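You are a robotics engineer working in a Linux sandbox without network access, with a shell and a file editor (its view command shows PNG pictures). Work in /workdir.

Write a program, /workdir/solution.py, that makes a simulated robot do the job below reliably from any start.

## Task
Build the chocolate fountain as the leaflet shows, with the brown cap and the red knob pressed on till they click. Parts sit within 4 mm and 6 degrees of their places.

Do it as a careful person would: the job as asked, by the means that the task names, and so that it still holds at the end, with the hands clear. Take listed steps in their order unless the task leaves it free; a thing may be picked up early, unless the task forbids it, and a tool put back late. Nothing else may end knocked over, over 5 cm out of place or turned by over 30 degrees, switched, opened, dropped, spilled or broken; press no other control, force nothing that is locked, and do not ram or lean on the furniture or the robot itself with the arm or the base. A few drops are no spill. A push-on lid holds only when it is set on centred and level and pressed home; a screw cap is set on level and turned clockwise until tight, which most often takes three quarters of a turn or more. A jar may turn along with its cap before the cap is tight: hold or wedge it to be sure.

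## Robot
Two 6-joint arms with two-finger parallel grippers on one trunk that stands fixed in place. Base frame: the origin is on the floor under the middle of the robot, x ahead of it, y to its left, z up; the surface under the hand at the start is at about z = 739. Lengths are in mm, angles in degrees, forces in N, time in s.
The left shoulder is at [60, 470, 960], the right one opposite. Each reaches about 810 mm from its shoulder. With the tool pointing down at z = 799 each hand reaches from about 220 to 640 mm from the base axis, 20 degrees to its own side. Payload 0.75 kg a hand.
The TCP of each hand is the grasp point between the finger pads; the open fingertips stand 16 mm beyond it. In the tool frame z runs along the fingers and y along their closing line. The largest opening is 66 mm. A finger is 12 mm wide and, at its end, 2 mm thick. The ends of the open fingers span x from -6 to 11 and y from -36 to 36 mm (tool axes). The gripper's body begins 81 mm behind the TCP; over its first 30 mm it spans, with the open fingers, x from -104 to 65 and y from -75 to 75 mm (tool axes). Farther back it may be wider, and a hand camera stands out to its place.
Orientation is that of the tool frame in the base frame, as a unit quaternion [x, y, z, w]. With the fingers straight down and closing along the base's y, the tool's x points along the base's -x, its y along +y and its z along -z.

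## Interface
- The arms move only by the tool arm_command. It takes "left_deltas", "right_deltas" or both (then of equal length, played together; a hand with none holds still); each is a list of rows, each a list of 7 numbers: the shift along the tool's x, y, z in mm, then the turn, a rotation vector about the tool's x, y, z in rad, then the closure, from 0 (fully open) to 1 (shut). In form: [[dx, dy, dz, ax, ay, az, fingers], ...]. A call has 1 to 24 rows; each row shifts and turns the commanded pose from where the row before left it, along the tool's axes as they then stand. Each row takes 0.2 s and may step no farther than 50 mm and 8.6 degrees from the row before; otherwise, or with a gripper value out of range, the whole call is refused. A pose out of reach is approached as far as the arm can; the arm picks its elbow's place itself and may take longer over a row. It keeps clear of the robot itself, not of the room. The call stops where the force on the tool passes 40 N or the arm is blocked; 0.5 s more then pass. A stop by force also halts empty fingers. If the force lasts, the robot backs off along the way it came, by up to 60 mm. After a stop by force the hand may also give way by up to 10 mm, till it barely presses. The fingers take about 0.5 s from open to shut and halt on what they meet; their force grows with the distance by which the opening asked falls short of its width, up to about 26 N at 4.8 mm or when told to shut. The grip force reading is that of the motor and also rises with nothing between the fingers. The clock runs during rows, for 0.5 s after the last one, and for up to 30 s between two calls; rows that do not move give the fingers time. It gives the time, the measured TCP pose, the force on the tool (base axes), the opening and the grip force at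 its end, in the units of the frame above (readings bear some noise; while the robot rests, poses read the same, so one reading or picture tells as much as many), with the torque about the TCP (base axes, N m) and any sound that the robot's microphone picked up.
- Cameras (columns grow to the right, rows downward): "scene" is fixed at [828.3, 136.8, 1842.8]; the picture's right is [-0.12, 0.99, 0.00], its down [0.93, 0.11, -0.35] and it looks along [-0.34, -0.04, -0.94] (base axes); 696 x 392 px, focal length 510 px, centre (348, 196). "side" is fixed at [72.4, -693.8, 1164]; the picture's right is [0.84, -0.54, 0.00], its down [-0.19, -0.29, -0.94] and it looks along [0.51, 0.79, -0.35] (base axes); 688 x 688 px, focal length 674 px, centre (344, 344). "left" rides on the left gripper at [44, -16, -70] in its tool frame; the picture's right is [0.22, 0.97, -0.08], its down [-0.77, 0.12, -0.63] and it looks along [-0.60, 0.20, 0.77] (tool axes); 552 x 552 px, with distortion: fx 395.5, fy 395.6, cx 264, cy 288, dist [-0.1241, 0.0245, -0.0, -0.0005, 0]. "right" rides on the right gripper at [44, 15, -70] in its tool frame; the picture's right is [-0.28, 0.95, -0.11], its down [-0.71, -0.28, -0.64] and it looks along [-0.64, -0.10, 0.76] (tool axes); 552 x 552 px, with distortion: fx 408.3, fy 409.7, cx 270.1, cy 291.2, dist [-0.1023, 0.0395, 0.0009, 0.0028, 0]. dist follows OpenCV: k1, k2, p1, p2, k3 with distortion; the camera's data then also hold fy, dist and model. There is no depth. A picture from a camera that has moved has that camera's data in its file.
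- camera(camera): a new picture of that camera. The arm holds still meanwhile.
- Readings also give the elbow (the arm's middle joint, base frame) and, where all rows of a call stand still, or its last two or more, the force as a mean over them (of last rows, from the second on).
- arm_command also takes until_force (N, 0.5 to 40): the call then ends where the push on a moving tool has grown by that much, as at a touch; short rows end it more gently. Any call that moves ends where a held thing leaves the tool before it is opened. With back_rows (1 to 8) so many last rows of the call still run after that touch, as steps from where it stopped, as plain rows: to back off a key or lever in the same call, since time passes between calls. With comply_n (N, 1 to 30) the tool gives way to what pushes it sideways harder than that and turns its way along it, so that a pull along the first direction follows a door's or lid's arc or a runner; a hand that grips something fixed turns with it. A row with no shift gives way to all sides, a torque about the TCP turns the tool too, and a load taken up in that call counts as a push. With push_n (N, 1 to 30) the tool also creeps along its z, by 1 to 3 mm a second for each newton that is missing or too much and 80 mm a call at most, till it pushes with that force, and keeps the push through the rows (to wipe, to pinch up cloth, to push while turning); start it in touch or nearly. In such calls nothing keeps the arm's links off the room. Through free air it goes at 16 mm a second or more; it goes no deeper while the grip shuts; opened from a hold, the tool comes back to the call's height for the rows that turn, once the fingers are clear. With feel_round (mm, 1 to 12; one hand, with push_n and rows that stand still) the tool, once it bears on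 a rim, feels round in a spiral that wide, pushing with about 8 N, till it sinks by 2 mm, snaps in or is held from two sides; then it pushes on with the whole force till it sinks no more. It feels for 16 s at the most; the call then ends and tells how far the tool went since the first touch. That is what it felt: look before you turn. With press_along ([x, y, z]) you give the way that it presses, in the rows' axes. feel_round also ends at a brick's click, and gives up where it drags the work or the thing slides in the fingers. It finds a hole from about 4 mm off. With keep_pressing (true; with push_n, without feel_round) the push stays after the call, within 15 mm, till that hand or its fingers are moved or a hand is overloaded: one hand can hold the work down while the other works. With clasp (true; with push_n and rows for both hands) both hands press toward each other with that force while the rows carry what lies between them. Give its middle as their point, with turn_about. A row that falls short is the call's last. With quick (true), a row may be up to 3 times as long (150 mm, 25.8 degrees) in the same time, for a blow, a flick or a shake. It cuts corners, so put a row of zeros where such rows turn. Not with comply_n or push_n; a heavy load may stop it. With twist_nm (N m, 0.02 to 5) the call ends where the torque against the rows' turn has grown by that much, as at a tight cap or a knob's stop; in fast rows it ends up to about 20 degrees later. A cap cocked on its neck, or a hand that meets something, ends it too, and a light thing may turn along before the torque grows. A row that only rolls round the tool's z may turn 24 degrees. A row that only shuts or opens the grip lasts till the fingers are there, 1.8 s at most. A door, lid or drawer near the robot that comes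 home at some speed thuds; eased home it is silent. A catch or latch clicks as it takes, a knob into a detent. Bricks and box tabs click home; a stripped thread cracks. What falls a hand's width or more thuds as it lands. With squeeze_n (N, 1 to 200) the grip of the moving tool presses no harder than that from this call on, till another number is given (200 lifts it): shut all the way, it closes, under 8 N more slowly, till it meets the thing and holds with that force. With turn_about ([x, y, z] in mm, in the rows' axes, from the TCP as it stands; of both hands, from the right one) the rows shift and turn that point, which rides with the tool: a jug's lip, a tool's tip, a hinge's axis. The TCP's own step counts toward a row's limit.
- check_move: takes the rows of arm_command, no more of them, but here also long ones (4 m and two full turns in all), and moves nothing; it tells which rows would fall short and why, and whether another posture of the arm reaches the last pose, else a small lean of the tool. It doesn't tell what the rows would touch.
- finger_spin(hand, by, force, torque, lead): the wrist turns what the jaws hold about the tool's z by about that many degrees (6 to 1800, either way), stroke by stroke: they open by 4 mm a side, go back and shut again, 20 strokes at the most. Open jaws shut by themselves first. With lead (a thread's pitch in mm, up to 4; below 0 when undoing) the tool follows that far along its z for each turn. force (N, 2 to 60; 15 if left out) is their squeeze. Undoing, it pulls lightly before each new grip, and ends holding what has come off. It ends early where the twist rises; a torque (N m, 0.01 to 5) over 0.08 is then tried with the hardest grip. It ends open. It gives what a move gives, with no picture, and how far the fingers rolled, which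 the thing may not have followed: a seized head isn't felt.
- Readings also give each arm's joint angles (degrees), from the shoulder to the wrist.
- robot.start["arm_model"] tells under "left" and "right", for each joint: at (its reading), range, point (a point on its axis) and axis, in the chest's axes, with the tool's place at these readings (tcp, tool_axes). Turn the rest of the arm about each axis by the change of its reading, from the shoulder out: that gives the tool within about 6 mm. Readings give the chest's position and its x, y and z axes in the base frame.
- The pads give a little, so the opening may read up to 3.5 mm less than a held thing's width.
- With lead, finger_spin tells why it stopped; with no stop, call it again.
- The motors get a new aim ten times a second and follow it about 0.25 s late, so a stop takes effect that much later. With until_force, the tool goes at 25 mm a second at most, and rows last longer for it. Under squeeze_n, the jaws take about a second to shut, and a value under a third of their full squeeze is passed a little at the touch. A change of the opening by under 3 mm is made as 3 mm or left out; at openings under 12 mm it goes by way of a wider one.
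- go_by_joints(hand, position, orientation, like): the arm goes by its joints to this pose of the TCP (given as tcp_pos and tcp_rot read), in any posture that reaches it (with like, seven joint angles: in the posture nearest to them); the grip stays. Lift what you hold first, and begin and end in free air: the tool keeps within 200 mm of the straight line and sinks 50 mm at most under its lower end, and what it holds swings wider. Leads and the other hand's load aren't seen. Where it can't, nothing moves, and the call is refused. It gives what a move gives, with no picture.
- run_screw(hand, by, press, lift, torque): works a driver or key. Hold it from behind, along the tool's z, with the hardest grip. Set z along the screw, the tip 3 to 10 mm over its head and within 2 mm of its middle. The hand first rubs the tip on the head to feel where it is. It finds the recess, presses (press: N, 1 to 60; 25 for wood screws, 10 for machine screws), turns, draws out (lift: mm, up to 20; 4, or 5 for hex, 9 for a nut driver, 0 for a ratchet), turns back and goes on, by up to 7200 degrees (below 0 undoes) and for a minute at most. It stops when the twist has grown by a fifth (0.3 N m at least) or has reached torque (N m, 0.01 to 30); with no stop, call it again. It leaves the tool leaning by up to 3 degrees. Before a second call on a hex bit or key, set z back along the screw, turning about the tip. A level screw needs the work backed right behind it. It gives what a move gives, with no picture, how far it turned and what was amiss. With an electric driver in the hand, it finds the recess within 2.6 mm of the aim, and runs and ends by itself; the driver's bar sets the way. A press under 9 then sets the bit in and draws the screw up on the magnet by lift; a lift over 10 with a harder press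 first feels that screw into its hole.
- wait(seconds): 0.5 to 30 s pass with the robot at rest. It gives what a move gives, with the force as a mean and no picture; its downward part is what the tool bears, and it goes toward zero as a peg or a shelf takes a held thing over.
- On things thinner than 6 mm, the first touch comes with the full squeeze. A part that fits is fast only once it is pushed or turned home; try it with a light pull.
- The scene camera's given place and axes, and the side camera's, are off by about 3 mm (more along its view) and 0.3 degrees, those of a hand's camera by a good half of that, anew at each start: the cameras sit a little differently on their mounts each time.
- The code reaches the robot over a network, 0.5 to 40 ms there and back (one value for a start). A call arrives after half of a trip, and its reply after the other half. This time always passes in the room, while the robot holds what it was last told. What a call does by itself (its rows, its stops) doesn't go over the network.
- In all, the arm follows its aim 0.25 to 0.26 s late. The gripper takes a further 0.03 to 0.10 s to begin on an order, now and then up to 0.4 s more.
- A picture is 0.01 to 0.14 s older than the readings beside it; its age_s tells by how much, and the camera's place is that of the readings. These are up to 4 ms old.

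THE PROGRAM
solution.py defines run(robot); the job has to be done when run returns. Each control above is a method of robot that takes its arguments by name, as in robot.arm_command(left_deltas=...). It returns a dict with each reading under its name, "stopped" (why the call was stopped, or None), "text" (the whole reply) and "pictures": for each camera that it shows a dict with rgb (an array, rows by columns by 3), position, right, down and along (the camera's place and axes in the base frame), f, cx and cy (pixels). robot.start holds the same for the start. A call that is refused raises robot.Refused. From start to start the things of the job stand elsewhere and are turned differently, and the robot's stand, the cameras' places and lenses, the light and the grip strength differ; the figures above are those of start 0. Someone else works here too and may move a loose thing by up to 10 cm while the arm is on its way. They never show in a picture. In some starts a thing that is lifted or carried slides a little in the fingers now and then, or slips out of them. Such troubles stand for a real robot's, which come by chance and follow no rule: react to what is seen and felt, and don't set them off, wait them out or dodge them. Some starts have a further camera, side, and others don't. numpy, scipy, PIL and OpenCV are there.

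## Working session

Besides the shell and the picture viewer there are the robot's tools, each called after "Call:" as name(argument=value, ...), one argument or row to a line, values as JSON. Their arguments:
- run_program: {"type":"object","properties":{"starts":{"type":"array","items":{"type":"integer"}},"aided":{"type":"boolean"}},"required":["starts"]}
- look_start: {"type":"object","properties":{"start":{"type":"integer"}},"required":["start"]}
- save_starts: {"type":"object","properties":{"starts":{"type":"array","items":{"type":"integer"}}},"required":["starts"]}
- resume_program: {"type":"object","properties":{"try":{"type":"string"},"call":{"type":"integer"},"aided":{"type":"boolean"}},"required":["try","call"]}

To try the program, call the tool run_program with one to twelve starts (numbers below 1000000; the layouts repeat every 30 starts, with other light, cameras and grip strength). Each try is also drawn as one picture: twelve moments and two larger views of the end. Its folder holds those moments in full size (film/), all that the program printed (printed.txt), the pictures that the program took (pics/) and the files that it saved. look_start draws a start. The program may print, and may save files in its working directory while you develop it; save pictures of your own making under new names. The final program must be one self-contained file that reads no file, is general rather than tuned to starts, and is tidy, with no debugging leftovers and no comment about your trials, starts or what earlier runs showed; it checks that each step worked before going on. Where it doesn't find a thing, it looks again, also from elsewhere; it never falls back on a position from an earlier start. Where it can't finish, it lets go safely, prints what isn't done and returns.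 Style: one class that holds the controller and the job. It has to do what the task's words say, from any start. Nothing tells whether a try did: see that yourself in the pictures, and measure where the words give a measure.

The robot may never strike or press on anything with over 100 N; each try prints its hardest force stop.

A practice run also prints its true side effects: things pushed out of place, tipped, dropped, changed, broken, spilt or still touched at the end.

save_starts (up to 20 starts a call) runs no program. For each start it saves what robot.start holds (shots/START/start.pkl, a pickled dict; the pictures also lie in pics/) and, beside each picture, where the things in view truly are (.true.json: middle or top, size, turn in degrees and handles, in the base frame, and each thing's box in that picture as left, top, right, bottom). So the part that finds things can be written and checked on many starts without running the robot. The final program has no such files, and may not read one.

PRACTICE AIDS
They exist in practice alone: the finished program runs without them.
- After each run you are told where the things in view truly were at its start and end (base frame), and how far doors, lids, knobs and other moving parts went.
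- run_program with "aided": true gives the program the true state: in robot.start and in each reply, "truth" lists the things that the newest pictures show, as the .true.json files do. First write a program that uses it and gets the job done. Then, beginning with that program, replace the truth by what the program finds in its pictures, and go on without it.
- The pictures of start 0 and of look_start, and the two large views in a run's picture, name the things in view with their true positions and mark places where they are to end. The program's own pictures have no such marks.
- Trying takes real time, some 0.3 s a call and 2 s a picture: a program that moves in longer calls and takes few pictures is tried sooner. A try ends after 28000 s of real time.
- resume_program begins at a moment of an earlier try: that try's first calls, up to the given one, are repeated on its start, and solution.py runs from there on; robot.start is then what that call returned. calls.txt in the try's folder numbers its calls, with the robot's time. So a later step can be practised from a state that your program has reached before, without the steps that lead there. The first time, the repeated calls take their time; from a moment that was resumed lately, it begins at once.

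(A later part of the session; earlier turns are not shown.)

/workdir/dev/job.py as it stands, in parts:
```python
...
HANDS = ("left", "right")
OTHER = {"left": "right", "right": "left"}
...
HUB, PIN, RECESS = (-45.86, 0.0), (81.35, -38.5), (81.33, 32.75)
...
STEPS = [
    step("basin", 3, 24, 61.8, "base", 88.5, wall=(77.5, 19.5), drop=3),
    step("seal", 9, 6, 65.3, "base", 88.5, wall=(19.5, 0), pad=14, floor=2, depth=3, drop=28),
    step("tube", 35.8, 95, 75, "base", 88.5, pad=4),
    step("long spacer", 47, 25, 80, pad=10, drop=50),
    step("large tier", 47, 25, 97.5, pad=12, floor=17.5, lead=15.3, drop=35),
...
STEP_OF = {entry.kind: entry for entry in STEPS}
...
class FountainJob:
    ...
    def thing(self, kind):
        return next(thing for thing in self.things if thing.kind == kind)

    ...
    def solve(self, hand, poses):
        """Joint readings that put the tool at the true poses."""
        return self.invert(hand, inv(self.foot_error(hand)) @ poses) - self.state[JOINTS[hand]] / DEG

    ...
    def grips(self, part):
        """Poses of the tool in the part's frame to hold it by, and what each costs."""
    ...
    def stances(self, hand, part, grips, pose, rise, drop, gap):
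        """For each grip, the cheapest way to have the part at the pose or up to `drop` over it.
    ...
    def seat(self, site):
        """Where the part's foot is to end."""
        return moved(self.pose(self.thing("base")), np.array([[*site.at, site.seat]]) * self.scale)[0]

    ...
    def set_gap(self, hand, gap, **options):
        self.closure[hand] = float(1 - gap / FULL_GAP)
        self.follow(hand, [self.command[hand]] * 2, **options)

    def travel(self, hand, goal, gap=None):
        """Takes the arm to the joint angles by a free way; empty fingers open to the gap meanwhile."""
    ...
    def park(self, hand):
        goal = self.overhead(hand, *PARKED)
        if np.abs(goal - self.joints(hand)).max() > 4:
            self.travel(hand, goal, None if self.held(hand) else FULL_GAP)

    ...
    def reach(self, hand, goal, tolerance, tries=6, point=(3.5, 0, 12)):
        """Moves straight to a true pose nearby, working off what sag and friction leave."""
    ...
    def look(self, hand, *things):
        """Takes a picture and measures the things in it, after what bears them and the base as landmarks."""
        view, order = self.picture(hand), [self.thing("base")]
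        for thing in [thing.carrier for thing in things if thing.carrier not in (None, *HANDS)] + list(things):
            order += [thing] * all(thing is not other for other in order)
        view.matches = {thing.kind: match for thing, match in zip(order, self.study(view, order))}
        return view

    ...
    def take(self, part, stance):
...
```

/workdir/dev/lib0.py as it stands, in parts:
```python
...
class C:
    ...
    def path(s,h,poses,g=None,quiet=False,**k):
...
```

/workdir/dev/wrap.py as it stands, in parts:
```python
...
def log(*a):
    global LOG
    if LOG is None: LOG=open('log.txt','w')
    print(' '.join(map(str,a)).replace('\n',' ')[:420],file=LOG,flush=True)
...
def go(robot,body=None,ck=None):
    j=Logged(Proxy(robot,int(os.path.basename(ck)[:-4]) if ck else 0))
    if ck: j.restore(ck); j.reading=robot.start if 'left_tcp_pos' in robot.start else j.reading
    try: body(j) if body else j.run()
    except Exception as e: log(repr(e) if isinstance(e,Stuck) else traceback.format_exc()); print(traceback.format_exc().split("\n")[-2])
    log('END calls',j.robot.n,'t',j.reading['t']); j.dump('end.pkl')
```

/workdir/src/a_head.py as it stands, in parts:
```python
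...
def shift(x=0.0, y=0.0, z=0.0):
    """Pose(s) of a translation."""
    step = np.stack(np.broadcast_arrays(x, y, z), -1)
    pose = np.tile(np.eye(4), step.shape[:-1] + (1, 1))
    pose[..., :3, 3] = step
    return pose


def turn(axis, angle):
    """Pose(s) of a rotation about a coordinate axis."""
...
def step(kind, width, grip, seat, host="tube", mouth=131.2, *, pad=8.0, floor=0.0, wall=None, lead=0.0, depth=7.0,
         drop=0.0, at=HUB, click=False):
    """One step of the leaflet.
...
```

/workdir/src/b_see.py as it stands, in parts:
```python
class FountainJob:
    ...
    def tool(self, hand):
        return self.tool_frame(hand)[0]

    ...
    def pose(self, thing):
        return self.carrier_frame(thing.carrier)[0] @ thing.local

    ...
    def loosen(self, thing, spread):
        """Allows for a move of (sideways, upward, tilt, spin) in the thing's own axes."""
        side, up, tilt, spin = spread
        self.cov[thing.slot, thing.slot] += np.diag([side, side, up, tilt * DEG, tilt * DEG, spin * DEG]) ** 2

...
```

```bash
cd /workdir; cat src/c_find.py; cat dev/wrap.py dev/res.sh dev/sol_wrap.py; cat solution.py
```

```text
    # ------------------------------------------------------------ finding things

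    def prepare(self, views):
        """Lays each view's edges out on level planes, and notes which cells of the table it shows."""
        cells = np.stack(np.meshgrid(*(np.arange(5, 2 * n, 10) for n in GRID_SHAPE), [20], indexing="ij"), -1)
        cells = cells[:, :, 0] + np.r_[GRID_CORNER, self.table]
        for view in views:
            self.place_view(view)
            view.screens = self.screens(view)
            along = np.c_[-np.sin(view.edge_angles), np.cos(view.edge_angles)]
            rays, beside = self.rays(view, view.edge_pixels), self.rays(view, view.edge_pixels + along)
            fingers = [screen for screen in view.screens if screen.thing is None]
            kept = (unit(rays)[:, Z] < -0.3) & self.unhidden(rays @ view.pose[:3, :3] * 130, fingers)
            view.slopes = rays[kept, :2] / -rays[kept, 2:]
            view.steps = beside[kept, :2] / -beside[kept, 2:] - view.slopes
            view.weights = norm(view.steps, axis=1) * np.minimum(1, view.edge_strength[kept] / (5 * view.grain))
            seen = moved(inv(view.pose), cells.reshape(-1, 3))
            shown = self.in_frame(view, self.pixels(view, seen))
            shown[shown] = self.unhidden(seen[shown], view.screens)
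            view.cover = shown.reshape(cells.shape[:2]).astype(np.float32)

    def propose(self, kind, views, count, blur=1.0):
        """Places on the table that the edges' votes for the thing's circles favour."""
        votes = np.zeros(np.prod(GRID_SHAPE))
        for view, (radius, height) in product(views, np.array(LOOKS[kind].circles) * self.scale):
            drop = view.pose[Z, 3] - self.table - height
            edges, along = view.pose[:2, 3] + view.slopes * drop, unit(view.steps)
            for sign, slide in product((-1, 1), LOOKS[kind].slides):
                centres = edges + along[:, ::-1] * (sign, -sign) * radius + along * slide
                cells = np.rint((centres - GRID_CORNER) / 2).astype(int)
                inside = ((cells >= 0) & (cells < GRID_SHAPE)).all(1)
                np.add.at(votes, np.ravel_multi_index(cells[inside].T, GRID_SHAPE),
                          view.weights[inside] * drop / radius)
        cover = cv2.resize(sum(view.cover for view in views), GRID_SHAPE[::-1])
        votes = votes.reshape(GRID_SHAPE)
        votes = (cv2.GaussianBlur(votes, (0, 0), blur) - cv2.GaussianBlur(votes, (0, 0), 4 * blur))
        votes *= (cover > 0.3) / (cover + 1.5)
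        peaks = np.argwhere((votes == cv2.dilate(votes, np.ones((7, 7)))) & (votes > 0))
        places = peaks[np.argsort(-votes[tuple(peaks.T)])] * 2.0 + GRID_CORNER
        for thing in self.things:
            if thing.carrier is None:
                columns = shift(*places.T[..., None], self.table + np.arange(3, 30, 4))[..., :3, 3]
                places = places[self.distance(thing, moved(inv(self.pose(thing)), columns)).min(1) > 6]
        return places[:count]

    def fit_on_table(self, thing, views, reach=4.0, tolerance=1.2):
        """Slides a thing to where its outline fits all views best, and scores it."""
        slides = np.array(list(product(np.linspace(-reach, reach, 9), repeat=2)))
        pose = self.pose(thing)
        total, weight = np.full(len(slides), 0.1), 0.5
        for view in views:
            relative = inv(view.pose) @ pose
            outline = self.outline(view, thing, relative, view.screens)
            if outline:
                pixels, normals, flow = self.draw(view, outline, relative)
                flows = np.moveaxis(flow[..., :3] @ (slides @ pose[:2, :3]).T, -1, 0)
                total += outline.share * self.edge_fit(view, pixels + flows, normals, tolerance).mean(1)
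                weight += outline.share
        thing.local = shift(*slides[total.argmax()]) @ thing.local
        thing.score = total.max() / weight
        return thing.score

    def colour(self, thing, views):
        """Brightness and redness of a thing against the table round it."""
        profile = thing.pieces[0].profile
        spots = np.array([(26, thing.height)]) if profile is None else (profile[1:] + profile[:-1]) / 2
        circle = turn(Z, np.arange(0, 360, 15))
        ratios = []
        for view in views:
            relative = inv(view.pose) @ self.pose(thing)
            own = moved(circle, np.insert(spots, 1, 0, 1)).reshape(-1, 3)
            own = own[~self.piece_hides(thing.pieces[0], own, inv(relative)[:3, 3] / self.scale)]
            middle = moved(self.pose(thing), thing.middle[None])[0]
            around = circle[:, :3, X] * (thing.bound + 12) + (*middle[:2], self.table)
            colours = []
            for seen in (moved(relative, own * self.scale), moved(inv(view.pose), around)):
                pixels = self.pixels(view, seen)
                column, row = np.rint(pixels[self.in_frame(view, pixels) & self.unhidden(seen, view.screens)]).T
                if len(row) > 10:
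                    colours.append(np.median(view.rgb[row.astype(int), column.astype(int)], axis=0) + 4.0)
            if len(colours) == 2:
                ratios.append(colours[0] / colours[1])
        if not ratios:
            return np.full(2, np.nan)
        red, green, blue = np.median(ratios, axis=0)
        return np.array([(red + green + blue) / 3, 2 * red / (green + blue)])

    def candidates(self, kind, views, count):
        """Upright things of this kind that the views may show, with their scores."""
        looks, found = LOOKS[kind], []
        for place in self.propose(kind, views, count, 2.0 if looks.yaws else 1.0):
            things = [self.new_thing(kind, shift(*place) @ turn(Z, yaw) @ shift(*-np.array(looks.centre)))
                      for yaw in looks.yaws or [0]]
            found.append(max(things, key=lambda thing: self.fit_on_table(thing, views, 6.0, 2.5)))
            self.fit_on_table(found[-1], views, 2.0, 2.5 if looks.yaws else 1.2)
        return found

    def find_leaflet(self, views):
        """The leaflet with its stand, as a wedge behind the plane that its print lies in; or None."""
        sift, features, points = cv2.SIFT_create(800), [], [np.empty((0, 3))]
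        for view in views:
            keys, codes = sift.detectAndCompute(cv2.cvtColor(view.rgb, cv2.COLOR_RGB2GRAY), None)
            if len(keys) > 10:
                features.append((view.pose[:3, 3], unit(self.rays(view, np.array([key.pt for key in keys]))), codes))
        for (eye, rays, codes), (other_eye, other_rays, other_codes) in combinations(features, 2):
            baseline = other_eye - eye
            if 60 < norm(baseline) < 330:
                pairs = [(best.queryIdx, best.trainIdx) for best, second in
                         cv2.BFMatcher().knnMatch(codes, other_codes, k=2) if best.distance < 0.8 * second.distance]
                first, second = np.array(pairs, int).reshape(-1, 2).T
                across = np.cross(rays[first], other_rays[second])
                depth = (np.cross(baseline, other_rays[second]) * across).sum(1) / (across ** 2).sum(1)
                met = (np.abs(unit(across) @ baseline) < 2) & (depth > 100) & (depth < 800)
                points.append((eye - (0, 0, self.table) + depth[:, None] * rays[first])[met])
        points = np.vstack(points)
        points = points[points[:, Z] > 15]
        if len(points) < 150:
            return None
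        triples = points[np.random.default_rng(0).integers(len(points), size=(3, 400))]
        normals = unit(np.cross(triples[1] - triples[0], triples[2] - triples[0]))
        on_plane = (np.abs(points @ normals.T - (triples[0] * normals).sum(1)) < 3) & (np.abs(normals[:, X]) > 0.5)
        points = points[on_plane[:, on_plane.sum(0).argmax()]]
        if len(points) < 100:
            return None
        normal = np.linalg.svd(points - points.mean(0), full_matrices=False)[2][2]
        frame = turn(Z, np.arctan(normal[Y] / normal[X]) / DEG)
        slope = np.tan(np.arcsin(abs(normal[Z])))
        x, y, z = moved(inv(frame), points).T
        dense = np.sort(y[(np.abs(y - y[:, None]) < 15).sum(1) > 8])
        sheet = max(np.split(dense, np.flatnonzero(np.diff(dense) > 90) + 1), key=len)
        if len(sheet) < 60:
            return None
        right, left = np.percentile(sheet, (0.3, 99.7)) + (-22, 28)
        sides, height = (right - left, 0), max(0.68 * (left - right), np.percentile(z, 99) + 30)
        wedge = convex(*product((0, 300), sides, (0,)), *product((slope * height, 220), sides, (height,)))
        return self.new_thing("leaflet", frame @ shift(np.median(x - slope * z), left), [wedge])

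    def find(self, kind, views):
        """The best candidate of this kind on a place that no other thing takes, or None."""
        found = []
        others = [(thing, inv(self.pose(thing))) for thing in self.things]
        for thing in self.candidates(kind, views, 16):
            if thing.score < 0.45:
                continue
            inside = (turn(Z, np.arange(0, 360, 15))[:, None, :3, X] * np.linspace(0, thing.radius - 4, 20)[:, None])
            inside = moved(self.pose(thing), np.vstack([inside.reshape(-1, 3) + (0, 0, z) for z in (3, 8, 20)]))
            if all(self.distance(other, moved(inverse, inside)).min() > 0.5 for other, inverse in others):
                colour, (low, high) = self.colour(thing, views), LOOKS[kind].colour.T
                thing.score -= np.nan_to_num(np.abs(colour - np.clip(colour, low, high)).sum(), nan=0.2)
                found.append(thing)
        return max((thing for thing in found if thing.score > 0.45), key=lambda thing: thing.score, default=None)

    def thing(self, kind):
        return next(thing for thing in self.things if thing.kind == kind)

    def picture(self, camera):
        return self.make_view(camera, self.robot.camera(camera=camera)["pictures"][camera], self.reading)

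    def study_all(self, views):
        for view in views:
            self.study(view, [thing for thing in self.things if thing.kind in LOOKS])
        self.prepare(views)

    def find_base(self, overviews, views):
        """Takes as the base the first candidate that the hands' views bear out."""
        state, cov = self.state, self.cov
        for source in overviews + views:
            self.state, self.cov, self.things = state, cov, []
            self.prepare([source])
            base = max(self.candidates("base", [source], 4), key=lambda thing: thing.score, default=None)
            if base is None or base.score < 0.4:
                continue
            self.state = state.copy()
            for spread in ((15, 0, 0, 3), (8, 0, 0, 2)):
                self.cov, self.things, matches = cov.copy(), [], []
                self.adopt(base, spread)
                self.prepare(views)
                outlines = [self.outline(view, base, inv(view.pose) @ self.pose(base), view.screens) for view in views]
                for i in np.argsort([-outline.share if outline else 0 for outline in outlines]):
                    matches += filter(None, self.study(views[i], [base]))
            if len(matches) > 2 and np.mean([match.score for match in matches]) > 0.55:
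                return
        raise Stuck("the base is not to be seen")

    def map_table(self, overviews, views):
        """Finds every thing of the job, and calibrates the arms on them. Gives the kinds not found."""
        for view in views[::3]:
            self.calibrate_mount(view)
        self.find_base(overviews, views)
        self.prepare(views)
        missing = []
        for kind in list(LOOKS)[1:]:
            for _ in range(max(1, sum(entry.kind == kind for entry in STEPS))):
                thing = self.find(kind, views)
                if thing:
                    self.adopt(thing, (4, 0, 0, 4 * (kind == "block")))
                else:
                    missing.append(kind)
            if kind == "knob":
                self.study_all(views)
                leaflet = self.find_leaflet(views)
                if leaflet:
                    self.adopt(leaflet, (0, 0, 0, 0))
                else:
                    missing.append("leaflet")
        self.study_all(views)
        return missing

    def find_spin(self, thing, views):
        """Turns the auger about its axis till its flight fits the views."""
        merits, spins = np.zeros(24), turn(Z, np.arange(24) * 15)
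        for view in views:
            self.place_view(view)
            screens = self.screens(view)
            for i, relative in enumerate(inv(view.pose) @ self.pose(thing) @ spins):
                outline = self.outline(view, thing, relative, screens)
                if outline:
                    merits[i] += self.edge_fit(view, *self.draw(view, outline, relative)[:2], 2.0).sum()
        thing.local = thing.local @ spins[merits.argmax()]

    def survey(self):
        """Looks over the whole table, if need be a second time from other places."""
        for hand in HANDS:
            self.mounts[hand] = inv(self.read_pose(hand)) @ self.picture(hand).given
        for hand in sorted(HANDS, key=lambda hand: -SIDE[hand] * self.tool(hand)[Y, 3]):
            self.park(hand)
        overviews = [self.picture(camera) for camera in ("scene", "side") if camera in self.robot.start["pictures"]]
        views, state, cov = [], self.state, self.cov
        for ahead, aside in ((0, 0), (45, 60)):
            for hand in HANDS:
                for x, y, tilt in SURVEY:
                    self.travel(hand, self.overhead(hand, x + ahead, y + aside, tilt + ahead / 5))
                    views.append(self.picture(hand))
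            self.state, self.cov, self.things = state.copy(), cov.copy(), []
            try:
                missing = self.map_table(overviews, views)
            except Stuck:
                self.state, self.cov, self.things, missing = state, cov, [], ["base"]
            if not missing:
                break
        else:
            raise Stuck("not found: " + ", ".join(missing))
        auger = self.new_thing("auger", self.thing("block").local @ shift(z=6))
        self.find_spin(auger, views)
        self.adopt(auger, (1, 0.3, 1, 10))
        free = list(self.things)
        for entry in STEPS:
            self.parts.append(free.pop([thing.kind for thing in free].index(entry.kind)))
import sys,pickle,os,time,traceback,re
sys.path.insert(0,'/workdir/dev')
import job
from job import *
from off import overlay,NAME
np.set_printoptions(suppress=True,precision=1,linewidth=220)
LOG=None
def log(*a):
    global LOG
    if LOG is None: LOG=open('log.txt','w')
    print(' '.join(map(str,a)).replace('\n',' ')[:420],file=LOG,flush=True)
class Proxy:
    def __init__(s,r,n=0): s.r=r; s.n=n; s.start=r.start; s.Refused=r.Refused; s.truth={}; s.note(r.start)
    def note(s,o):
        if o.get('truth'): s.truth=o['truth']
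    def __getattr__(s,name):
        f=getattr(s.r,name)
        def g(**k):
            o=f(**k); s.n+=1; s.note(o)
            if name=='camera': p=o['pictures'][k['camera']]; s.pic=(k['camera'],dict(p,rgb=cv2.imencode('.png',np.asarray(p['rgb'],np.uint8))[1]))
            if name=='arm_command':
                h='left' if 'left_deltas' in k else 'right'; rows=k[h+'_deltas']
                ex=[l for l in o['text'].split('\n') if l.strip() and not re.match(r'(t|left_.*|right_.*|chest .*|stops so far|.* joints allow.*):',l)]
                log('   #%d t%.0f %s %dr'%(s.n,o['t'],h[0],len(rows)),np.array(o[h+'_tcp_pos']),'F',np.array(o[h+'_force']),'gap',o[h+'_finger_gap'],o[h+'_grip_force'],{a:b for a,b in k.items() if 'deltas' not in a} or '',o['stopped'] or '',' '.join(ex)[:200])
            return o
        return g
class Logged(FountainJob):
    def study(s,view,things):
        M=super().study(view,things)
        if s.parts and not getattr(s,'mute',0):
            n=s.robot.n
            log('   #%d look %s:'%(n,view.camera[0]),'; '.join('%s %s'%(t.kind,'-' if m is None else '%s%.2f sh%.2f sp%.0f su%.0f %s %s'%('' if m.good else 'BAD ',m.score,m.share,m.spread,m.surprise,m.twist[:3],np.degrees(m.twist[3:5]))) for t,m in zip(things,M)))
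            os.makedirs('ov',exist_ok=True); cv2.imwrite('ov/%03d.jpg'%n,overlay(s,view,1.5,things,False),[1,90])
            s.dump('ov/%03d.pkl'%n,light=True)
        return M
    def dump(s,f,light=False):
        d=dict(s.__dict__); d.pop('robot'); d['reading']={k:v for k,v in s.reading.items() if k!='pictures'}; d['truth']=s.robot.truth
        if light: d['pic']=s.robot.pic
        class P(pickle.Pickler):
            def persistent_id(_,o):
                if type(o) is list:
                    for k,v in SHAPES.items():
                        if o is v: return k
        P(open(f,'wb')).dump(d)
    def restore(s,f):
        class U(pickle.Unpickler):
            def persistent_load(_,k): return SHAPES[k]
        s.__dict__.update(U(open(f,'rb')).load())
    def build(s,first,last=99):
        for part,entry in list(zip(s.parts,STEPS))[first:last]:
            if hasattr(s,'install'): s.install(part,entry); continue
            if part.carrier not in HANDS:
                stance,site=s.plan(part,entry); s.take(part,stance)
            s.put(part,entry)
    def tell(s,part):
        T=s.robot.truth or []
        B=[t for t in T if t['name']=='fountain base']
        if B: s.robot.base=B[0]
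        if not T: return
        b=s.robot.base; F=shift(*b['centre'][:2],b['foot_top_z'][0])@turn(Z,b['yaw']); at=np.r_[STEP_OF[part.kind].at,0]*s.scale
        P=s.pose(part); h=part.height*s.scale/2; est=(P@shift(z=h))[:3,3]-moved(s.pose(s.thing('base')),at[None])[0]-(0,0,h)
        C=[(np.array(t['centre'])-moved(F,at[None])[0]-(0,0,h),t) for t in T if NAME.get(t['name'],t['name'])==part.kind]
        if C:
            d,t=min(C,key=lambda c:norm(c[0]-est))
            log('  TRUE',part.kind,d/s.scale,'tilt',t['tilt'],'yaw',round((t['yaw']-b['yaw'])%36),'est',est/s.scale,'tilt %.1f'%np.degrees(np.arccos(min(1,P[2,2]))))
def traced(name,ck=False,tell=False):
    f=getattr(FountainJob,name,None)
    if f is None: return
    def show(a):
        if isinstance(a,Record) and hasattr(a,'camera'): return 'view'
        if isinstance(a,Record): return a.kind if hasattr(a,'kind') else ' '.join('%s=%s'%(k,show(v)) for k,v in vars(a).items() if np.ndim(v)==0)+(' tilt=%.0f'%np.degrees(np.arctan2(a.grip[0,2],-a.grip[2,2])) if hasattr(a,'grip') else '')
        if isinstance(a,np.ndarray): return str(a[:3,3]) if a.shape==(4,4) else str(a) if a.size<8 else '..'
        if isinstance(a,(tuple,list)): return '('+', '.join(map(show,a[:5]))+')'
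        return '%.2f'%a if isinstance(a,float) else str(a)
    def g(s,*a,**k):
        if name!='aim': log(('' if ck else '  ')+name.upper(),'@%d'%s.robot.n,*map(show,a),*['%s=%s'%(x,show(y)) for x,y in k.items()])
        if ck: os.makedirs('ck',exist_ok=True); s.dump('ck/%d.pkl'%s.robot.n)
        if name=='likeliest': s.mute=1
        try: r=f(s,*a,**k); s.mute=0
        except Stuck as e: log('  STUCK in',name,e); raise
        if name=='aim': log('    aim',r[0][:2],np.degrees(r[1]),'over entry %.1f seat %.1f'%(r[3]-s.entry(a[1])[2],r[3]-s.seat(a[1])[2]))
        elif r is not None: log('  ->',name,show(r))
        if name=='likeliest':
            for i,v in enumerate(a[2][::-1]): cv2.imwrite('ov/%03d.jpg'%(s.robot.n-i),overlay(s,v,1.5,[a[0]],False),[1,90])
        if tell: s.tell(a[0])
        return r
    setattr(Logged,name,g)
for n in 'take put'.split(): traced(n,True,True)
for n in 'plan install'.split(): traced(n,True)
for n in 'travel reach sink watch aim locate jiggle likeliest tamp press'.split(): traced(n)
traced('seated',tell=True)
def go(robot,body=None,ck=None):
    j=Logged(Proxy(robot,int(os.path.basename(ck)[:-4]) if ck else 0))
    if ck: j.restore(ck); j.reading=robot.start if 'left_tcp_pos' in robot.start else j.reading
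    try: body(j) if body else j.run()
    except Exception as e: log(repr(e) if isinstance(e,Stuck) else traceback.format_exc()); print(traceback.format_exc().split("\n")[-2])
    log('END calls',j.robot.n,'t',j.reading['t']); j.dump('end.pkl')
#!/bin/bash
# res.sh RUN CALL STEP : solution.py that goes on from a plan checkpoint
cd /workdir; dev/mk.sh
cat > solution.py <<F
import sys; sys.path.insert(0,'/workdir/dev')
from wrap import *
def run(robot): go(robot,lambda j: j.build($3),'/workdir/runs/$1/ck/$2.pkl')
F
import sys; sys.path.insert(0,'/workdir/dev')
from wrap import *
def run(robot): go(robot)
import sys; sys.path.insert(0,'/workdir/dev')
from wrap import *
def body(j):
    j.survey(); B=j.thing('base'); STEP_OF['base']=step('base',28.7,78,0,floor=62)
    g,c=j.grips(B); st=min(((x.cost+k,x) for h in HANDS for x,k in zip(j.stances(h,B,g,j.pose(B),5,0,56),c)),key=lambda o:o[0])[1]
    st.rise=0; j.take(B,st); h=st.hand
    def tell(w):
        j.look(h); log('BASE',w,[(t['centre'],t['yaw'],t['tilt']) for t in j.robot.truth if 'base' in t['name']],j.pose(B)[:3,3],np.degrees(np.arctan2(j.pose(B)[1,0],j.pose(B)[0,0])),j.reading[h+'_force'],j.reading[h+'_wrist_torque'])
    tell(0); T=j.tool(h); p=j.seat(STEPS[0])
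    for a in (-10,-20,-30,-45):
        j.reach(h,shift(*p)@turn(Z,a)@shift(*-p)@T,2,3); j.loosen(B,(1,0,0,5)); tell(a)
    T=j.tool(h)
    for z in (5,15): j.reach(h,shift(z=z)@T,2,4); tell('up')
    j.reach(h,T,2,4); j.reach(h,shift(45,-30)@T,2,5); tell('drag')
    j.set_gap(h,60); j.reach(h,j.tool(h)@shift(z=-60),10,2)
def run(robot): go(robot,body)
```

View /workdir/start0/pics/000_side.png

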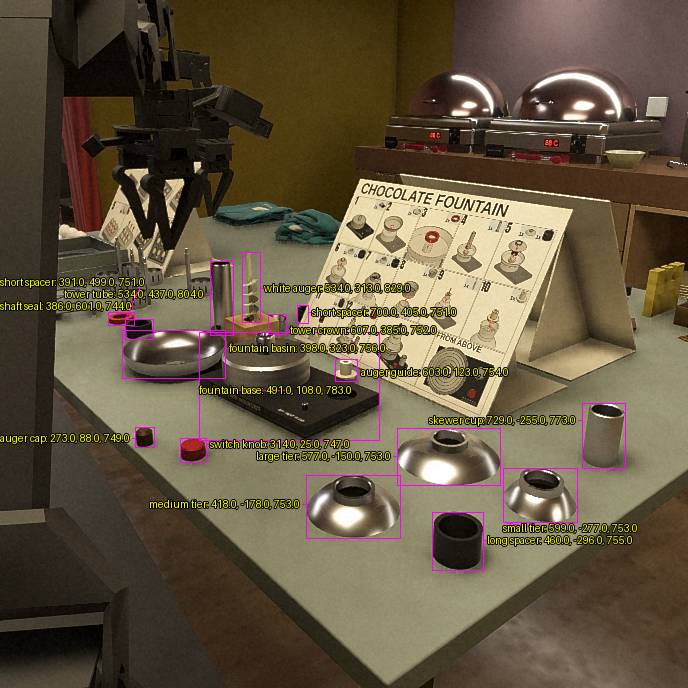

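```bash
cd /workdir; cat dev/t8.py; cat dev/t21.py; cat dev/off.py | head -80; cat dev/lg.py dev/ed.py
```

```text
from off import *
import json,os
def world(s):
    st=pickle.load(open(f'/workdir/shots/{s}/start.pkl','rb')); j=FountainJob(Record(start=st)); T={}
    for f in glob.glob(f'/workdir/shots/{s}/pics/*.true.json'):
        for t in json.load(open(f))['things']: T[tuple(t['centre'])]=t
    T=list(T.values())
    for h in HANDS: j.mounts[h]=inv(j.read_pose(h))@j.make_view(h,st['pictures'][h],st).given
    j.state[TABLE]=min(t['foot_top_z'][0] for t in T); j.state[SCALE]=[t for t in T if 'base' in t['name']][0]['size'][0]/235.5
    for t in T:
        k=NAME.get(t['name'],t['name']); L=shift(*t['centre'][:2])@turn(Z,t['yaw'])
        if k=='auger': j.adopt(j.new_thing('block',L),(1,0,0,0)); L=L@shift(z=6)
        j.adopt(j.new_thing(k,L),(1,0,0,0))
    if os.path.exists(f'/workdir/tmp/map{s}.pkl'):
        l=pickle.load(open(f'/workdir/tmp/map{s}.pkl','rb')).thing('leaflet'); j.adopt(l,(0,0,0,0))
    return j
if __name__=='__main__':
  for s in map(int,sys.argv[1:]):
    j=world(s); free=list(j.things); out='%2d'%s; t0=time.time()
    for e in STEPS:
        if e.kind not in [t.kind for t in free]: out+=' ?'+e.kind; continue
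        part=free.pop([t.kind for t in free].index(e.kind))
        try:
            out+=' '
            for _ in range(3):
                st,spot=j.plan(part,e)
                if spot is None: break
                out+='[%s %s>%d,%d]'%(e.kind,st.hand[0],*spot[:2,3]); j.attach(part,None,spot,(1,0,0,0))
            put,=j.put_stances(st.hand,part,st.grip[None],e)
            out+='%s%d'%(st.hand[0],np.degrees(np.arctan2(st.grip[0,2],-st.grip[2,2])))+('!%.0f'%(st.cost+put.cost) if st.cost+put.cost>3 else '')+('d%d'%put.drop if put.drop and e.kind!='seal' else '')
        except Stuck as x: out+='FAIL %s%s'%(e.kind,j.pose(part)[:2,3].round())
        j.attach(part,j.thing('base'),shift(*j.seat(e)),(1,1,1,0))
    print(out,'%.0fs'%(time.time()-t0),flush=True)
from t8 import *
for s in map(int,sys.argv[1:]):
    j=world(s); free=list(j.things); parts=[free.pop([t.kind for t in free].index(e.kind)) for e in STEPS]; B=j.thing('base')
    for p,e in zip(parts,STEPS): j.attach(p,B,shift(*j.seat(e)),(1,1,1,0))
    L=B.local; print(s,'yaw',np.degrees(np.arctan2(L[1,0],L[0,0])).round(),'hub',j.seat(STEPS[0])[:2].round())
    def c(i):
        g,c=j.grips(parts[i]); return min(min(x.cost+k for x,k in zip(j.put_stances(h,parts[i],g,STEPS[i]),c)) for h in HANDS)
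    for d in ((0,0),(0,35),(0,-35),(-35,0)):
        out=''
        for a in (-60,-40,-25,0,25,40,60):
            B.local=shift(*d)@L@shift(*HUB)@turn(Z,a)@shift(-HUB[0]); out+='  %d: %.0f/%.0f'%(a,c(13),c(14))
        print('  ',d,out,flush=True)
import sys,pickle,time,glob; sys.path.insert(0,'/workdir/dev')
from job import *
from sheet import sheet
np.set_printoptions(suppress=True,precision=2,linewidth=220)
NAME={'fountain base':'base','fountain basin':'basin','shaft seal':'seal','tower tube':'tube','tower crown':'crown','white auger':'auger','auger guide':'guide','skewer cup':'cup','auger cap':'cap','switch knob':'knob'}
STARTS=[0,1,2,5,9,12,16,21,26,28]
def load(s):
    V,T,_=pickle.load(open(f'/workdir/runs/010_start{s}/views.pkl','rb'))
    st=pickle.load(open(f'/workdir/shots/{s}/start.pkl','rb'))
    j=FountainJob(Record(start=st)); views=[j.make_view(*v) for v in V]
    for t in T: t['kind']=NAME.get(t['name'],t['name'])
    return j,views,T
def overlay(j,v,z=1,things=None,fingers=True):
    j.place_view(v); S=j.screens(v)
    im=cv2.resize((255*(v.rgb[:,:,::-1]/255.)**.7).astype(np.uint8),None,fx=z,fy=z,interpolation=cv2.INTER_CUBIC)
    dot=lambda p,c: cv2.circle(im,tuple((((p+.5)*z-.5)*16).astype(int)),14,c,-1,cv2.LINE_AA,4)
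    for t in things or j.things:
        rel=inv(v.pose)@j.pose(t); o=j.outline(v,t,rel,S)
        if o:
            p,n,_=j.draw(v,o,rel); off,w=j.edge_peaks(v,p,n,3); f=(w*np.exp(-.5*(off/1.3)**2)).max(1)
            for a,b in zip(p,f): dot(a,(0,255,0) if b>.4 else (255,0,255))
    if fingers:
      for s in S:
        if s.thing is None:
            for pc in s.pieces:
                for a,b in pc.edges:
                    P=moved(s.pose,np.linspace(a,b,25)); u=j.pixels(v,P)
                    for p in u[j.in_frame(v,u)]: dot(p,(255,200,0))
    return im
def calib(s):
    j,views,T=load(s); H=[v for v in views if v.camera in HANDS]
    ok=[j.calibrate_mount(v) for v in H[::3]]
    b=j.new_thing('base',shift(*T[0]['centre'][:2])@turn(Z,T[0]['yaw'])); j.adopt(b,(6,0,0,2))
    for v in H: j.study(v,[b])
    for t in T[1:]:
        if t['kind']!='auger': j.adopt(j.new_thing(t['kind'],shift(*t['centre'][:2])),(4,0,0,0))
    for v in H: j.study(v,j.things)
    for v in views: j.place_view(v)
    print(s,sum(ok),j.state[12:15],j.state[36:39],j.table.round(1),T[0]['foot_top_z'][0],round(sum(sum(t['size']) for t in T)/2947.3,4),j.scale.round(4))
    return j,views,T
def rect(j,v,F,a0,a1,b0,b1,k=1,st=50):
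    A,B=np.meshgrid(np.arange(a0,a1,1/k),np.arange(b0,b1,1/k)); u=j.pixels(v,moved(inv(v.pose)@F,np.c_[A.ravel(),B.ravel(),0*A.ravel()])).reshape(*A.shape,2).astype(np.float32)
    im=cv2.remap(v.rgb[:,:,::-1].copy(),u,None,cv2.INTER_CUBIC); o=im.copy()
    if not st: return im
    for a in range(a0,a1,st): cv2.line(o,(int((a-a0)*k),0),(int((a-a0)*k),1999),(0,160,0) if a else (0,0,255)); cv2.putText(im,str(a),(int((a-a0)*k),30),0,.4,(255,0,0))
    for z in range(b0,b1,st): cv2.line(o,(0,int((z-b0)*k)),(1999,int((z-b0)*k)),(0,160,0) if z else (0,0,255)); cv2.putText(im,str(z),(0,int((z-b0)*k)),0,.4,(255,0,0))
    return cv2.addWeighted(im,.7,o,.3,0)
def state(f):
    class U(pickle.Unpickler):
        def persistent_load(_,k): return SHAPES[k]
    j=FountainJob.__new__(FountainJob); j.__dict__.update(U(open(f,'rb')).load()); return j
def moment(run,n):
    """filter state after look n, and that view"""
    d=glob.glob('/workdir/runs/*%s'%run.replace(':','_start'))[0]; j=state(f'{d}/ov/{n:03d}.pkl')
    if hasattr(j,'pic'): cam,p=j.pic; p=dict(p,rgb=cv2.imdecode(p['rgb'],1))
    else:
        import json
        k=sorted(glob.glob(d+'/ov/*.pkl')).index(f'{d}/ov/{n:03d}.pkl')-len(glob.glob(d+'/ov/*.pkl')); f=sorted(glob.glob(d+'/pics/*.png'))[k]
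        p=json.load(open(f[:-3]+'json')); p['rgb']=cv2.imread(f)[:,:,::-1]; cam=f.split('_')[-1][:-4]
    return j,j.make_view(cam,p,j.reading)
def section(j,v,pose,r,z0,z1,k=5,st=10):
    d=v.pose[:3,3]-pose[:3,3]; P=pose@turn(Z,np.degrees(np.arctan2(*(inv(pose)[:3,:3]@d)[1::-1]))+90)@turn(X,-90)
    return rect(j,v,P@np.diag([j.scale]*3+[1]),-r,r,-z1,-z0,k,st)
def crop(run,n,kind,size=400,z=None,r=None,ov=False):
    j,v=moment(run,n); c=[t for t in j.things if t.kind==kind]; t=min(c,key=lambda t:norm(j.pose(t)[:3,3]-v.pose[:3,3]))
    P=moved(inv(v.pose)@j.pose(t),np.array([[0,0,t.middle[2] if z is None else z]])*j.scale); p=j.pixels(v,P)[0]; r=int((r or t.bound*1.1)*v.focal[0]/P[0,2])
    k=size/(2*r); im=overlay(j,v,k,[t],False) if ov else cv2.resize((255*(v.rgb[:,:,::-1]/255.)**.7).astype(np.uint8),None,fx=k,fy=k,interpolation=cv2.INTER_CUBIC)
    return cv2.getRectSubPix(im,(size,size),tuple(map(float,p*k)))[::-1,::-1]
def grid(ims,cols=4,f='/workdir/tmp/a.jpg'):
    while len(ims)%cols: ims.append(ims[0]*0)
    cv2.imwrite(f,np.vstack([np.hstack(ims[i:i+cols]) for i in range(0,len(ims),cols)]))
import sys,re
"""compact log: lg.py run [from call] [to call]"""
import glob
f=glob.glob('/workdir/runs/*%s/log.txt'%sys.argv[1].replace(':','_start'))[0]
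a=int(sys.argv[2]) if len(sys.argv)>2 else 42; b=int(sys.argv[3]) if len(sys.argv)>3 else 1e9
n=0; out=''; F=''
for l in open(f):
    m=re.search(r'[#@](\d+)',l)
    if m: n=int(m.group(1))
    if n<a or n>b: continue
    l=re.sub(r' +',' ',l.strip()).replace('[ ','[').replace(' ]',']')
    m=re.match(r'aim \[(.*?)\] \[(.*?)\] over entry (\S+) seat (\S+)',l)
    if m: out+=' (%s|%s%s)'%(m.group(3),m.group(1).replace(' ',','),F); F=''; continue
    m=re.match(r'#\d+ t\d+ \w \d+r \[.*?\] F \[(.*?)\] gap (\S+) (\S+)(.*)',l)
    if m:
        fz=float(m.group(1).split()[2]); F=' F%.0f'%fz if fz>4 else ''
        if m.group(4).strip(): out+=' <#%d gap %s %s %s>'%(n,m.group(2),m.group(3),m.group(4).strip()[:110])
        continue
    if re.match(r'-> (reach|watch|sink) True|REACH|TRAVEL|WATCH|SINK|PLAN|-> plan|TRUE hub|LIKELIEST|SEATED',l): continue
    if l.startswith('JIGGLE'): out+=' J'; continue
    if l.startswith('->'): out+=' '+l; continue
    if ' look ' in l:
        l=re.sub(r'base [-\d][^;]*(; |$)','',l); l=re.sub(r' sh\S+','',l).replace(' look ',' ')
        l=re.sub(r' sp[012] su[0-4] \[-?0\.[0-3]? -?0\.[0-3]? -?0\.[0-3]?\] \[-?0\.[0-4]? -?0\.[0-4]?\]','',l)
        if '-v' not in sys.argv: l=re.sub(r' sp\d+ su[0-9] \[.*?\] \[.*?\]','',l); out+=' '+l; continue
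    out+='\n'+l
print(out)
import glob
def rep(a,b,n=1):
    hit=0
    for f in glob.glob('/workdir/src/*.py'):
        s=open(f).read(); hit+=s.count(a)
    assert hit==n or (n==0 and hit),(hit,a)
    for f in glob.glob('/workdir/src/*.py'):
        s=open(f).read(); open(f,'w').write(s.replace(a,b))
def method(name,new):
    """replaces a method (with its decorator) by the new text"""
    import re
    for f in glob.glob('/workdir/src/*.py'):
        s=open(f).read(); m=re.search(r'(    @\w+\n)?    def %s\(.*?\n(?=\n    def |\n    @|\n    # --|\n\ndef |\Z)'%name,s,re.S)
        if m:
            open(f,'w').write(s[:m.start()]+new.lstrip('\n')+s[m.end()+(not new):]); return
    raise KeyError(name)
```

```bash
cd /workdir; ls runs/028_start24/ck; cat > solution.py <<'E'
import sys; sys.path.insert(0,'/workdir/dev')
from wrap import *
import glob
def body(j):
    B=j.thing('base'); STEP_OF['base']=step('base',28.7,78,0,floor=62)
    g,c=j.grips(B); st=min(((x.cost+k,x) for h in HANDS for x,k in zip(j.stances(h,B,g,j.pose(B)@shift(*HUB),5,0,56),c)),key=lambda o:o[0])[1]
    st.rise=0; j.take(B,st); h=st.hand
    def tell(w):
        j.look(h); log('BASE',w,[(t['centre'],t['yaw'],t['tilt']) for t in j.robot.truth if 'base' in t['name']],j.pose(B)[:3,3],np.degrees(np.arctan2(j.pose(B)[1,0],j.pose(B)[0,0])),j.reading[h+'_force'],j.reading[h+'_wrist_torque'])
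    tell(0); T=j.tool(h); p=j.seat(STEPS[0])
    for a in (-10,-20,-30,-45):
        j.reach(h,shift(*p)@turn(Z,a)@shift(*-p)@T,2,3); j.loosen(B,(1,0,0,5)); tell(a)
    T=j.tool(h)
    for z in (5,15): j.reach(h,shift(z=z)@T,2,4); tell('up')
    j.reach(h,T,2,4); j.reach(h,shift(45,-30)@T,2,5); tell('drag')
    j.set_gap(h,60); j.reach(h,j.tool(h)@shift(z=-60),10,2)
def run(robot): go(robot,body,glob.glob('/workdir/runs/028_start24/ck/*')[0])
E
head -50 runs/028_start24/calls.txt | tail -12 | cut -c1-150
```

```text
42.pkl
39 43.2 s arm_command
40 43.2 s camera
41 45.5 s arm_command
42 45.5 s camera
43 64.7 s arm_command
44 69.1 s arm_command
45 69.1 s camera
46 70.8 s arm_command
47 70.8 s camera
48 71.8 s arm_command
49 72.5 s arm_command
50 73.2 s arm_command
```

Call:
resume_program(
  try="028_start24",
  call=42,
  aided=true,
)

```text
start 24: the program ran to its end; ended at 84 s after 42 calls; force stops 0; side effects: none; picture: runs/029_start24/film.png
truly, at the start (base frame, mm): fountain base middle [464.0, 127.0, 792.0], turned -1.0 degrees; fountain basin middle [388.0, 304.0, 764.0], turned -89.0 degrees; shaft seal middle [331.0, 472.0, 753.0], turned -32.0 degrees; tower tube middle [695.0, 463.0, 813.0], turned 176.0 degrees; long spacer middle [435.0, 454.0, 764.0], turned -46.0 degrees; large tier middle [375.0, -208.0, 762.0], turned 131.0 degrees; short spacer middle [680.0, 352.0, 760.0], turned 93.0 degrees; medium tier middle [481.0, -353.0, 762.0], turned 90.0 degrees; short spacer middle [536.0, 483.0, 760.0], turned 12.0 degrees; small tier middle [614.0, -323.0, 762.0], turned 91.0 degrees; tower crown middle [416.0, -90.0, 760.0], turned -4.0 degrees; white auger middle [528.0, 334.0, 837.0], turned -35.0 degrees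; auger guide middle [294.0, 205.0, 762.0], turned 52.0 degrees; skewer cup middle [543.0, -68.0, 781.0], turned 160.0 degrees; auger cap middle [308.0, -11.0, 758.0], turned 96.0 degrees; switch knob middle [286.0, 95.0, 756.0], turned 91.0 degrees
truly, at the end (base frame, mm): fountain base middle [478.0, 112.0, 792.0], turned -1.0 degrees; fountain basin middle [388.0, 304.0, 764.0], turned -89.0 degrees; shaft seal middle [331.0, 472.0, 753.0], turned -32.0 degrees; tower tube middle [695.0, 463.0, 813.0], turned 176.0 degrees; long spacer middle [435.0, 454.0, 764.0], turned -46.0 degrees; large tier middle [375.0, -208.0, 762.0], turned 131.0 degrees; short spacer middle [680.0, 352.0, 760.0], turned 93.0 degrees; medium tier middle [481.0, -353.0, 762.0], turned 90.0 degrees; short spacer middle [536.0, 483.0, 760.0], turned 12.0 degrees; small tier middle [614.0, -323.0, 762.0], turned 91.0 degrees; tower crown middle [416.0, -90.0, 760.0], turned -4.0 degrees; white auger middle [528.0, 334.0, 837.0], turned -35.0 degrees; auger guide middle [294.0, 205.0, 762.0], turned 52.0 degrees; skewer cup middle [543.0, -68.0, 781.0], turned 160.0 degrees; auger cap middle [308.0, -11.0, 758.0], turned 96.0 degrees; switch knob middle [286.0, 95.0, 756.0], turned 91.0 degrees
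```

```bash
cd /workdir; cut -c1-210 runs/029_start24/log.txt | grep -v "REACH\|-> reach" | tail -45
```

```text
   #50 t56 l 2r [419.1 123.9 834.3] F [-2.5  3.5  1.2] gap 28.4 33.3   
   #51 look l: base 0.86 sh0.33 sp10 su0 [-0.1  0.2  0.4] [-0.  0.]
   #52 look l: base 0.86 sh0.33 sp7 su0 [0. 0. 0.] [ 0. -0.]
  TRUE base [45.9 -0.8  0.1] tilt 0 yaw 0 est [45.9 -1.  -0. ] tilt 0.0
   #53 look l: base 0.86 sh0.33 sp1 su0 [ 0. -0. -0.] [-0. -0.]
BASE 0 [([464.0, 127.0, 792.0], -1.0, 0)] [464.7 125.  746. ] -1.2391664739691302 [-2.5, 3.5, 1.2] [-0.01, -0.09, -0.02]
   #54 t58 l 5r [418.7 123.6 834. ] F [-2.2  1.6 -0.3] gap 28.4 32.8   
   #55 t59 l 1r [418.7 123.8 834. ] F [-2.6  1.4  0.5] gap 28.4 33.6   
   #56 look l: base 0.58 sh0.33 sp15 su2 [-0.1  0.5 -0.1] [ 0. -0.]
BASE -10 [([464.0, 127.0, 792.0], -1.0, 0)] [463.2 116.9 745.9] -11.396862326939848 [-2.6, 1.4, 0.5] [-0.17, -0.01, 0.49]
   #57 t60 l 5r [417.9 125.  833.5] F [-4.   3.5  1.9] gap 28.4 33.4   
   #58 look l: base 0.61 sh0.31 sp15 su0 [ 0.5 -0.2 -0. ] [-0.  0.]
BASE -20 [([464.0, 127.0, 792.0], -1.0, 0)] [461.8 110.2 746. ] -20.235219059210852 [-4.0, 3.5, 1.9] [-0.14, 0.1, 0.44]
   #59 t62 l 5r [417.8 123.  833.1] F [-4.5  2.6 -0.8] gap 28.4 33.5   
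   #60 look l: base 0.59 sh0.34 sp15 su5 [-1.6  1.5 -0. ] [0. 0.]
BASE -30 [([464.0, 127.0, 792.0], -1.0, 0)] [458.4 101.8 746.4] -30.795670702431114 [-4.5, 2.6, -0.8] [-0.09, 0.03, 0.43]
   #61 t64 l 6r [417.2 125.  832.9] F [-4.6  1.2  0.5] gap 28.3 33.3   
   #62 t65 l 1r [417.3 125.  832.9] F [-5.9  0.9  0.8] gap 28.3 33.0   
   #63 look l: base 0.58 sh0.33 sp15 su1 [ 0.7 -0.5 -0. ] [ 0. -0.]
BASE -45 [([464.0, 127.0, 792.0], -1.0, 0)] [450.4  93.3 746.2] -45.539225033504096 [-5.9, 0.9, 0.8] [-0.18, -0.07, 0.71]
   #64 t66 l 1r [417.3 125.2 833. ] F [-2.8 -0.8 -5.2] gap 28.3 32.9   
   #65 t66 l 1r [416.8 127.5 833.5] F [-3.6  1.  -8.4] gap 28.4 32.4   
   #66 t67 l 2r [416.7 127.9 833.5] F [ 7.7 -6.2 -7.8] gap 28.3 33.2   
   #67 t68 l 1r [416.7 127.9 833.5] F [ 6.4 -5.  -9.9] gap 28.3 32.8   
   #68 look l: base BAD 0.38 sh0.33 sp1 su0 [-0. -0. -0.] [0. 0.]
BASE up [([463.0, 129.0, 792.0], -2.0, 0)] [448.3  96.1 746.3] -46.013069853636445 [6.4, -5.0, -9.9] [0.07, -0.19, -0.31]
   #69 t69 l 2r [416.6 128.3 833.4] F [ 12.5  -9.7 -14.6] gap 28.3 33.8   
   #70 t70 l 2r [416.6 128.2 833.5] F [ 19.6 -14.8 -18.1] gap 28.1 33.0   
   #71 t71 l 2r [416.6 128.  833.8] F [ 0.2 -1.9 -1.1] gap 28.1 33.2  stopped in row 2 (left hand): the arm was blocked; the commanded pose is now the measured one stopped in row 2 (left hand): the arm was bloc
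   #72 t72 l 2r [416.6 128.  833.7] F [ 5.9 -4.7 -5.6] gap 28.1 33.2   
   #73 look l: base BAD 0.36 sh0.34 sp1 su1 [-0.1 -0.  -0. ] [0. 0.]
BASE up [([463.0, 129.0, 792.0], -2.0, 0)] [449.   97.6 746.2] -44.369352288823855 [5.9, -4.7, -5.6] [-0.02, -0.36, 0.27]
   #74 t73 l 1r [416.7 128.  833.7] F [ 4.4 -4.4 -1.5] gap 28.1 33.2   
   #75 t74 l 1r [416.8 127.7 833.8] F [2.1 0.4 0.6] gap 28.3 32.7   
   #76 t75 l 1r [416.5 127.6 834. ] F [1.2 1.8 0.4] gap 28.3 33.1   
   #77 t75 l 1r [416.6 127.4 833.9] F [-1.1  6.6  2.6] gap 28.3 32.8   
   #78 t78 l 7r [463.   90.4 837.3] F [ 1.  -1.2  0.4] gap 0.0 26.4  stopped in row 7 (left hand): the held thing left the tool; the commanded pose is now the measured one stopped in row 7 (left hand): the held
   #79 t79 l 2r [459.4  93.7 836.2] F [-5.8  4.2  1.1] gap 0.0 25.5   
   #80 t80 l 1r [461.6  96.4 832.2] F [-6.   4.   0.3] gap 0.0 25.4   
   #81 look l: base BAD 0.04 sh0.27 sp1 su0 [ 0. -0. -0.] [-0.  0.]
BASE drag [([483.0, 110.0, 792.0], -1.0, 0)] [493.8  64.8 745.5] -45.56001480356995 [-6.0, 4.0, 0.3] [0.02, 0.05, 0.08]
   #82 t81 l 2r [481.8 100.8 839.2] F [ 8.9 -3.1 -0.8] gap 57.8 0.0   
   #83 t83 l 8r [463.8 113.1 887.8] F [ 6.4 -4.8 -0.7] gap 59.6 0.1   
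   #84 t84 l 3r [478.  121.6 893.1] F [ 0.8 -1.3 -2.4] gap 59.6 0.0   
END calls 84 t 84.4
```

```bash
cd /workdir; cat > solution.py <<'E'
import sys; sys.path.insert(0,'/workdir/dev')
from wrap import *
import glob
def body(j):
    B=j.thing('base'); tilts=np.arange(-15,31,7.5); g=turn(Y,180-tilts)@shift(-3.5,0,-16)
    st=min(((x.cost+(k/30)**2,x) for h in HANDS for x,k in zip(j.stances(h,None,g,j.pose(B)@shift(*RECESS,14),40,0,0),tilts)),key=lambda o:o[0])[1]
    h=st.hand; log('stance',st.cost,st.heading,st.tool)
    j.park(OTHER[h]); j.travel(h,j.solve(h,shift(z=40)@st.tool),0); j.look(h); j.reach(h,shift(z=15)@st.tool,2); j.reach(h,st.tool,1.5)
    def tell(w):
        j.loosen(B,(8,0,0,4)); j.look(h); log('BASE',w,[(t['centre'],t['yaw'],t['tilt']) for t in j.robot.truth if 'base' in t['name']],j.pose(B)[:3,3],np.degrees(np.arctan2(j.pose(B)[1,0],j.pose(B)[0,0])),j.reading[h+'_force'],j.tool(h)[:3,3])
    tell(0); p=j.seat(STEPS[0])-(60,0,0)
    for a in (5,10,15,20,25,30,35,40,45,50):
        j.reach(h,shift(*(shift(*p)@turn(Z,a)@shift(*-p)@st.tool)[:3,3]-st.tool[:3,3])@st.tool,2,3); tell(a)
    j.reach(h,shift(5,-5)@j.tool(h),2,3); j.reach(h,shift(z=60)@j.tool(h),10,2); tell(0)
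def run(robot): go(robot,body,glob.glob('/workdir/runs/028_start24/ck/*')[0])
E
```

```text
(no output)
```

Call:
resume_program(
  try="028_start24",
  call=42,
  aided=true,
)

```text
start 24: the program ran to its end; ended at 93 s after 51 calls; force stops 0; side effects: none; picture: runs/030_start24/film.png
truly, at the start (base frame, mm): fountain base middle [464.0, 127.0, 792.0], turned -1.0 degrees; fountain basin middle [388.0, 304.0, 764.0], turned -89.0 degrees; shaft seal middle [331.0, 472.0, 753.0], turned -32.0 degrees; tower tube middle [695.0, 463.0, 813.0], turned 176.0 degrees; long spacer middle [435.0, 454.0, 764.0], turned -46.0 degrees; large tier middle [375.0, -208.0, 762.0], turned 131.0 degrees; short spacer middle [680.0, 352.0, 760.0], turned 93.0 degrees; medium tier middle [481.0, -353.0, 762.0], turned 90.0 degrees; short spacer middle [536.0, 483.0, 760.0], turned 12.0 degrees; small tier middle [614.0, -323.0, 762.0], turned 91.0 degrees; tower crown middle [416.0, -90.0, 760.0], turned -4.0 degrees; white auger middle [528.0, 334.0, 837.0], turned -35.0 degrees; auger guide middle [294.0, 205.0, 762.0], turned 52.0 degrees; skewer cup middle [543.0, -68.0, 781.0], turned 160.0 degrees; auger cap middle [308.0, -11.0, 758.0], turned 96.0 degrees; switch knob middle [286.0, 95.0, 756.0], turned 91.0 degrees
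truly, at the end (base frame, mm): fountain base middle [459.0, 148.0, 792.0], turned 10.0 degrees; fountain basin middle [363.0, 315.0, 764.0], turned -85.0 degrees; shaft seal middle [331.0, 472.0, 753.0], turned -32.0 degrees; tower tube middle [695.0, 463.0, 813.0], turned 176.0 degrees; long spacer middle [435.0, 454.0, 764.0], turned -46.0 degrees; large tier middle [375.0, -208.0, 762.0], turned 131.0 degrees; short spacer middle [680.0, 352.0, 760.0], turned 93.0 degrees; medium tier middle [481.0, -353.0, 762.0], turned 90.0 degrees; short spacer middle [536.0, 483.0, 760.0], turned 12.0 degrees; small tier middle [614.0, -323.0, 762.0], turned 91.0 degrees; tower crown middle [416.0, -90.0, 760.0], turned -4.0 degrees; white auger middle [528.0, 334.0, 837.0], turned -35.0 degrees; auger guide middle [294.0, 205.0, 762.0], turned 52.0 degrees; skewer cup middle [543.0, -68.0, 781.0], turned 160.0 degrees; auger cap middle [308.0, -11.0, 758.0], turned 96.0 degrees; switch knob middle [286.0, 95.0, 756.0], turned 91.0 degrees
```

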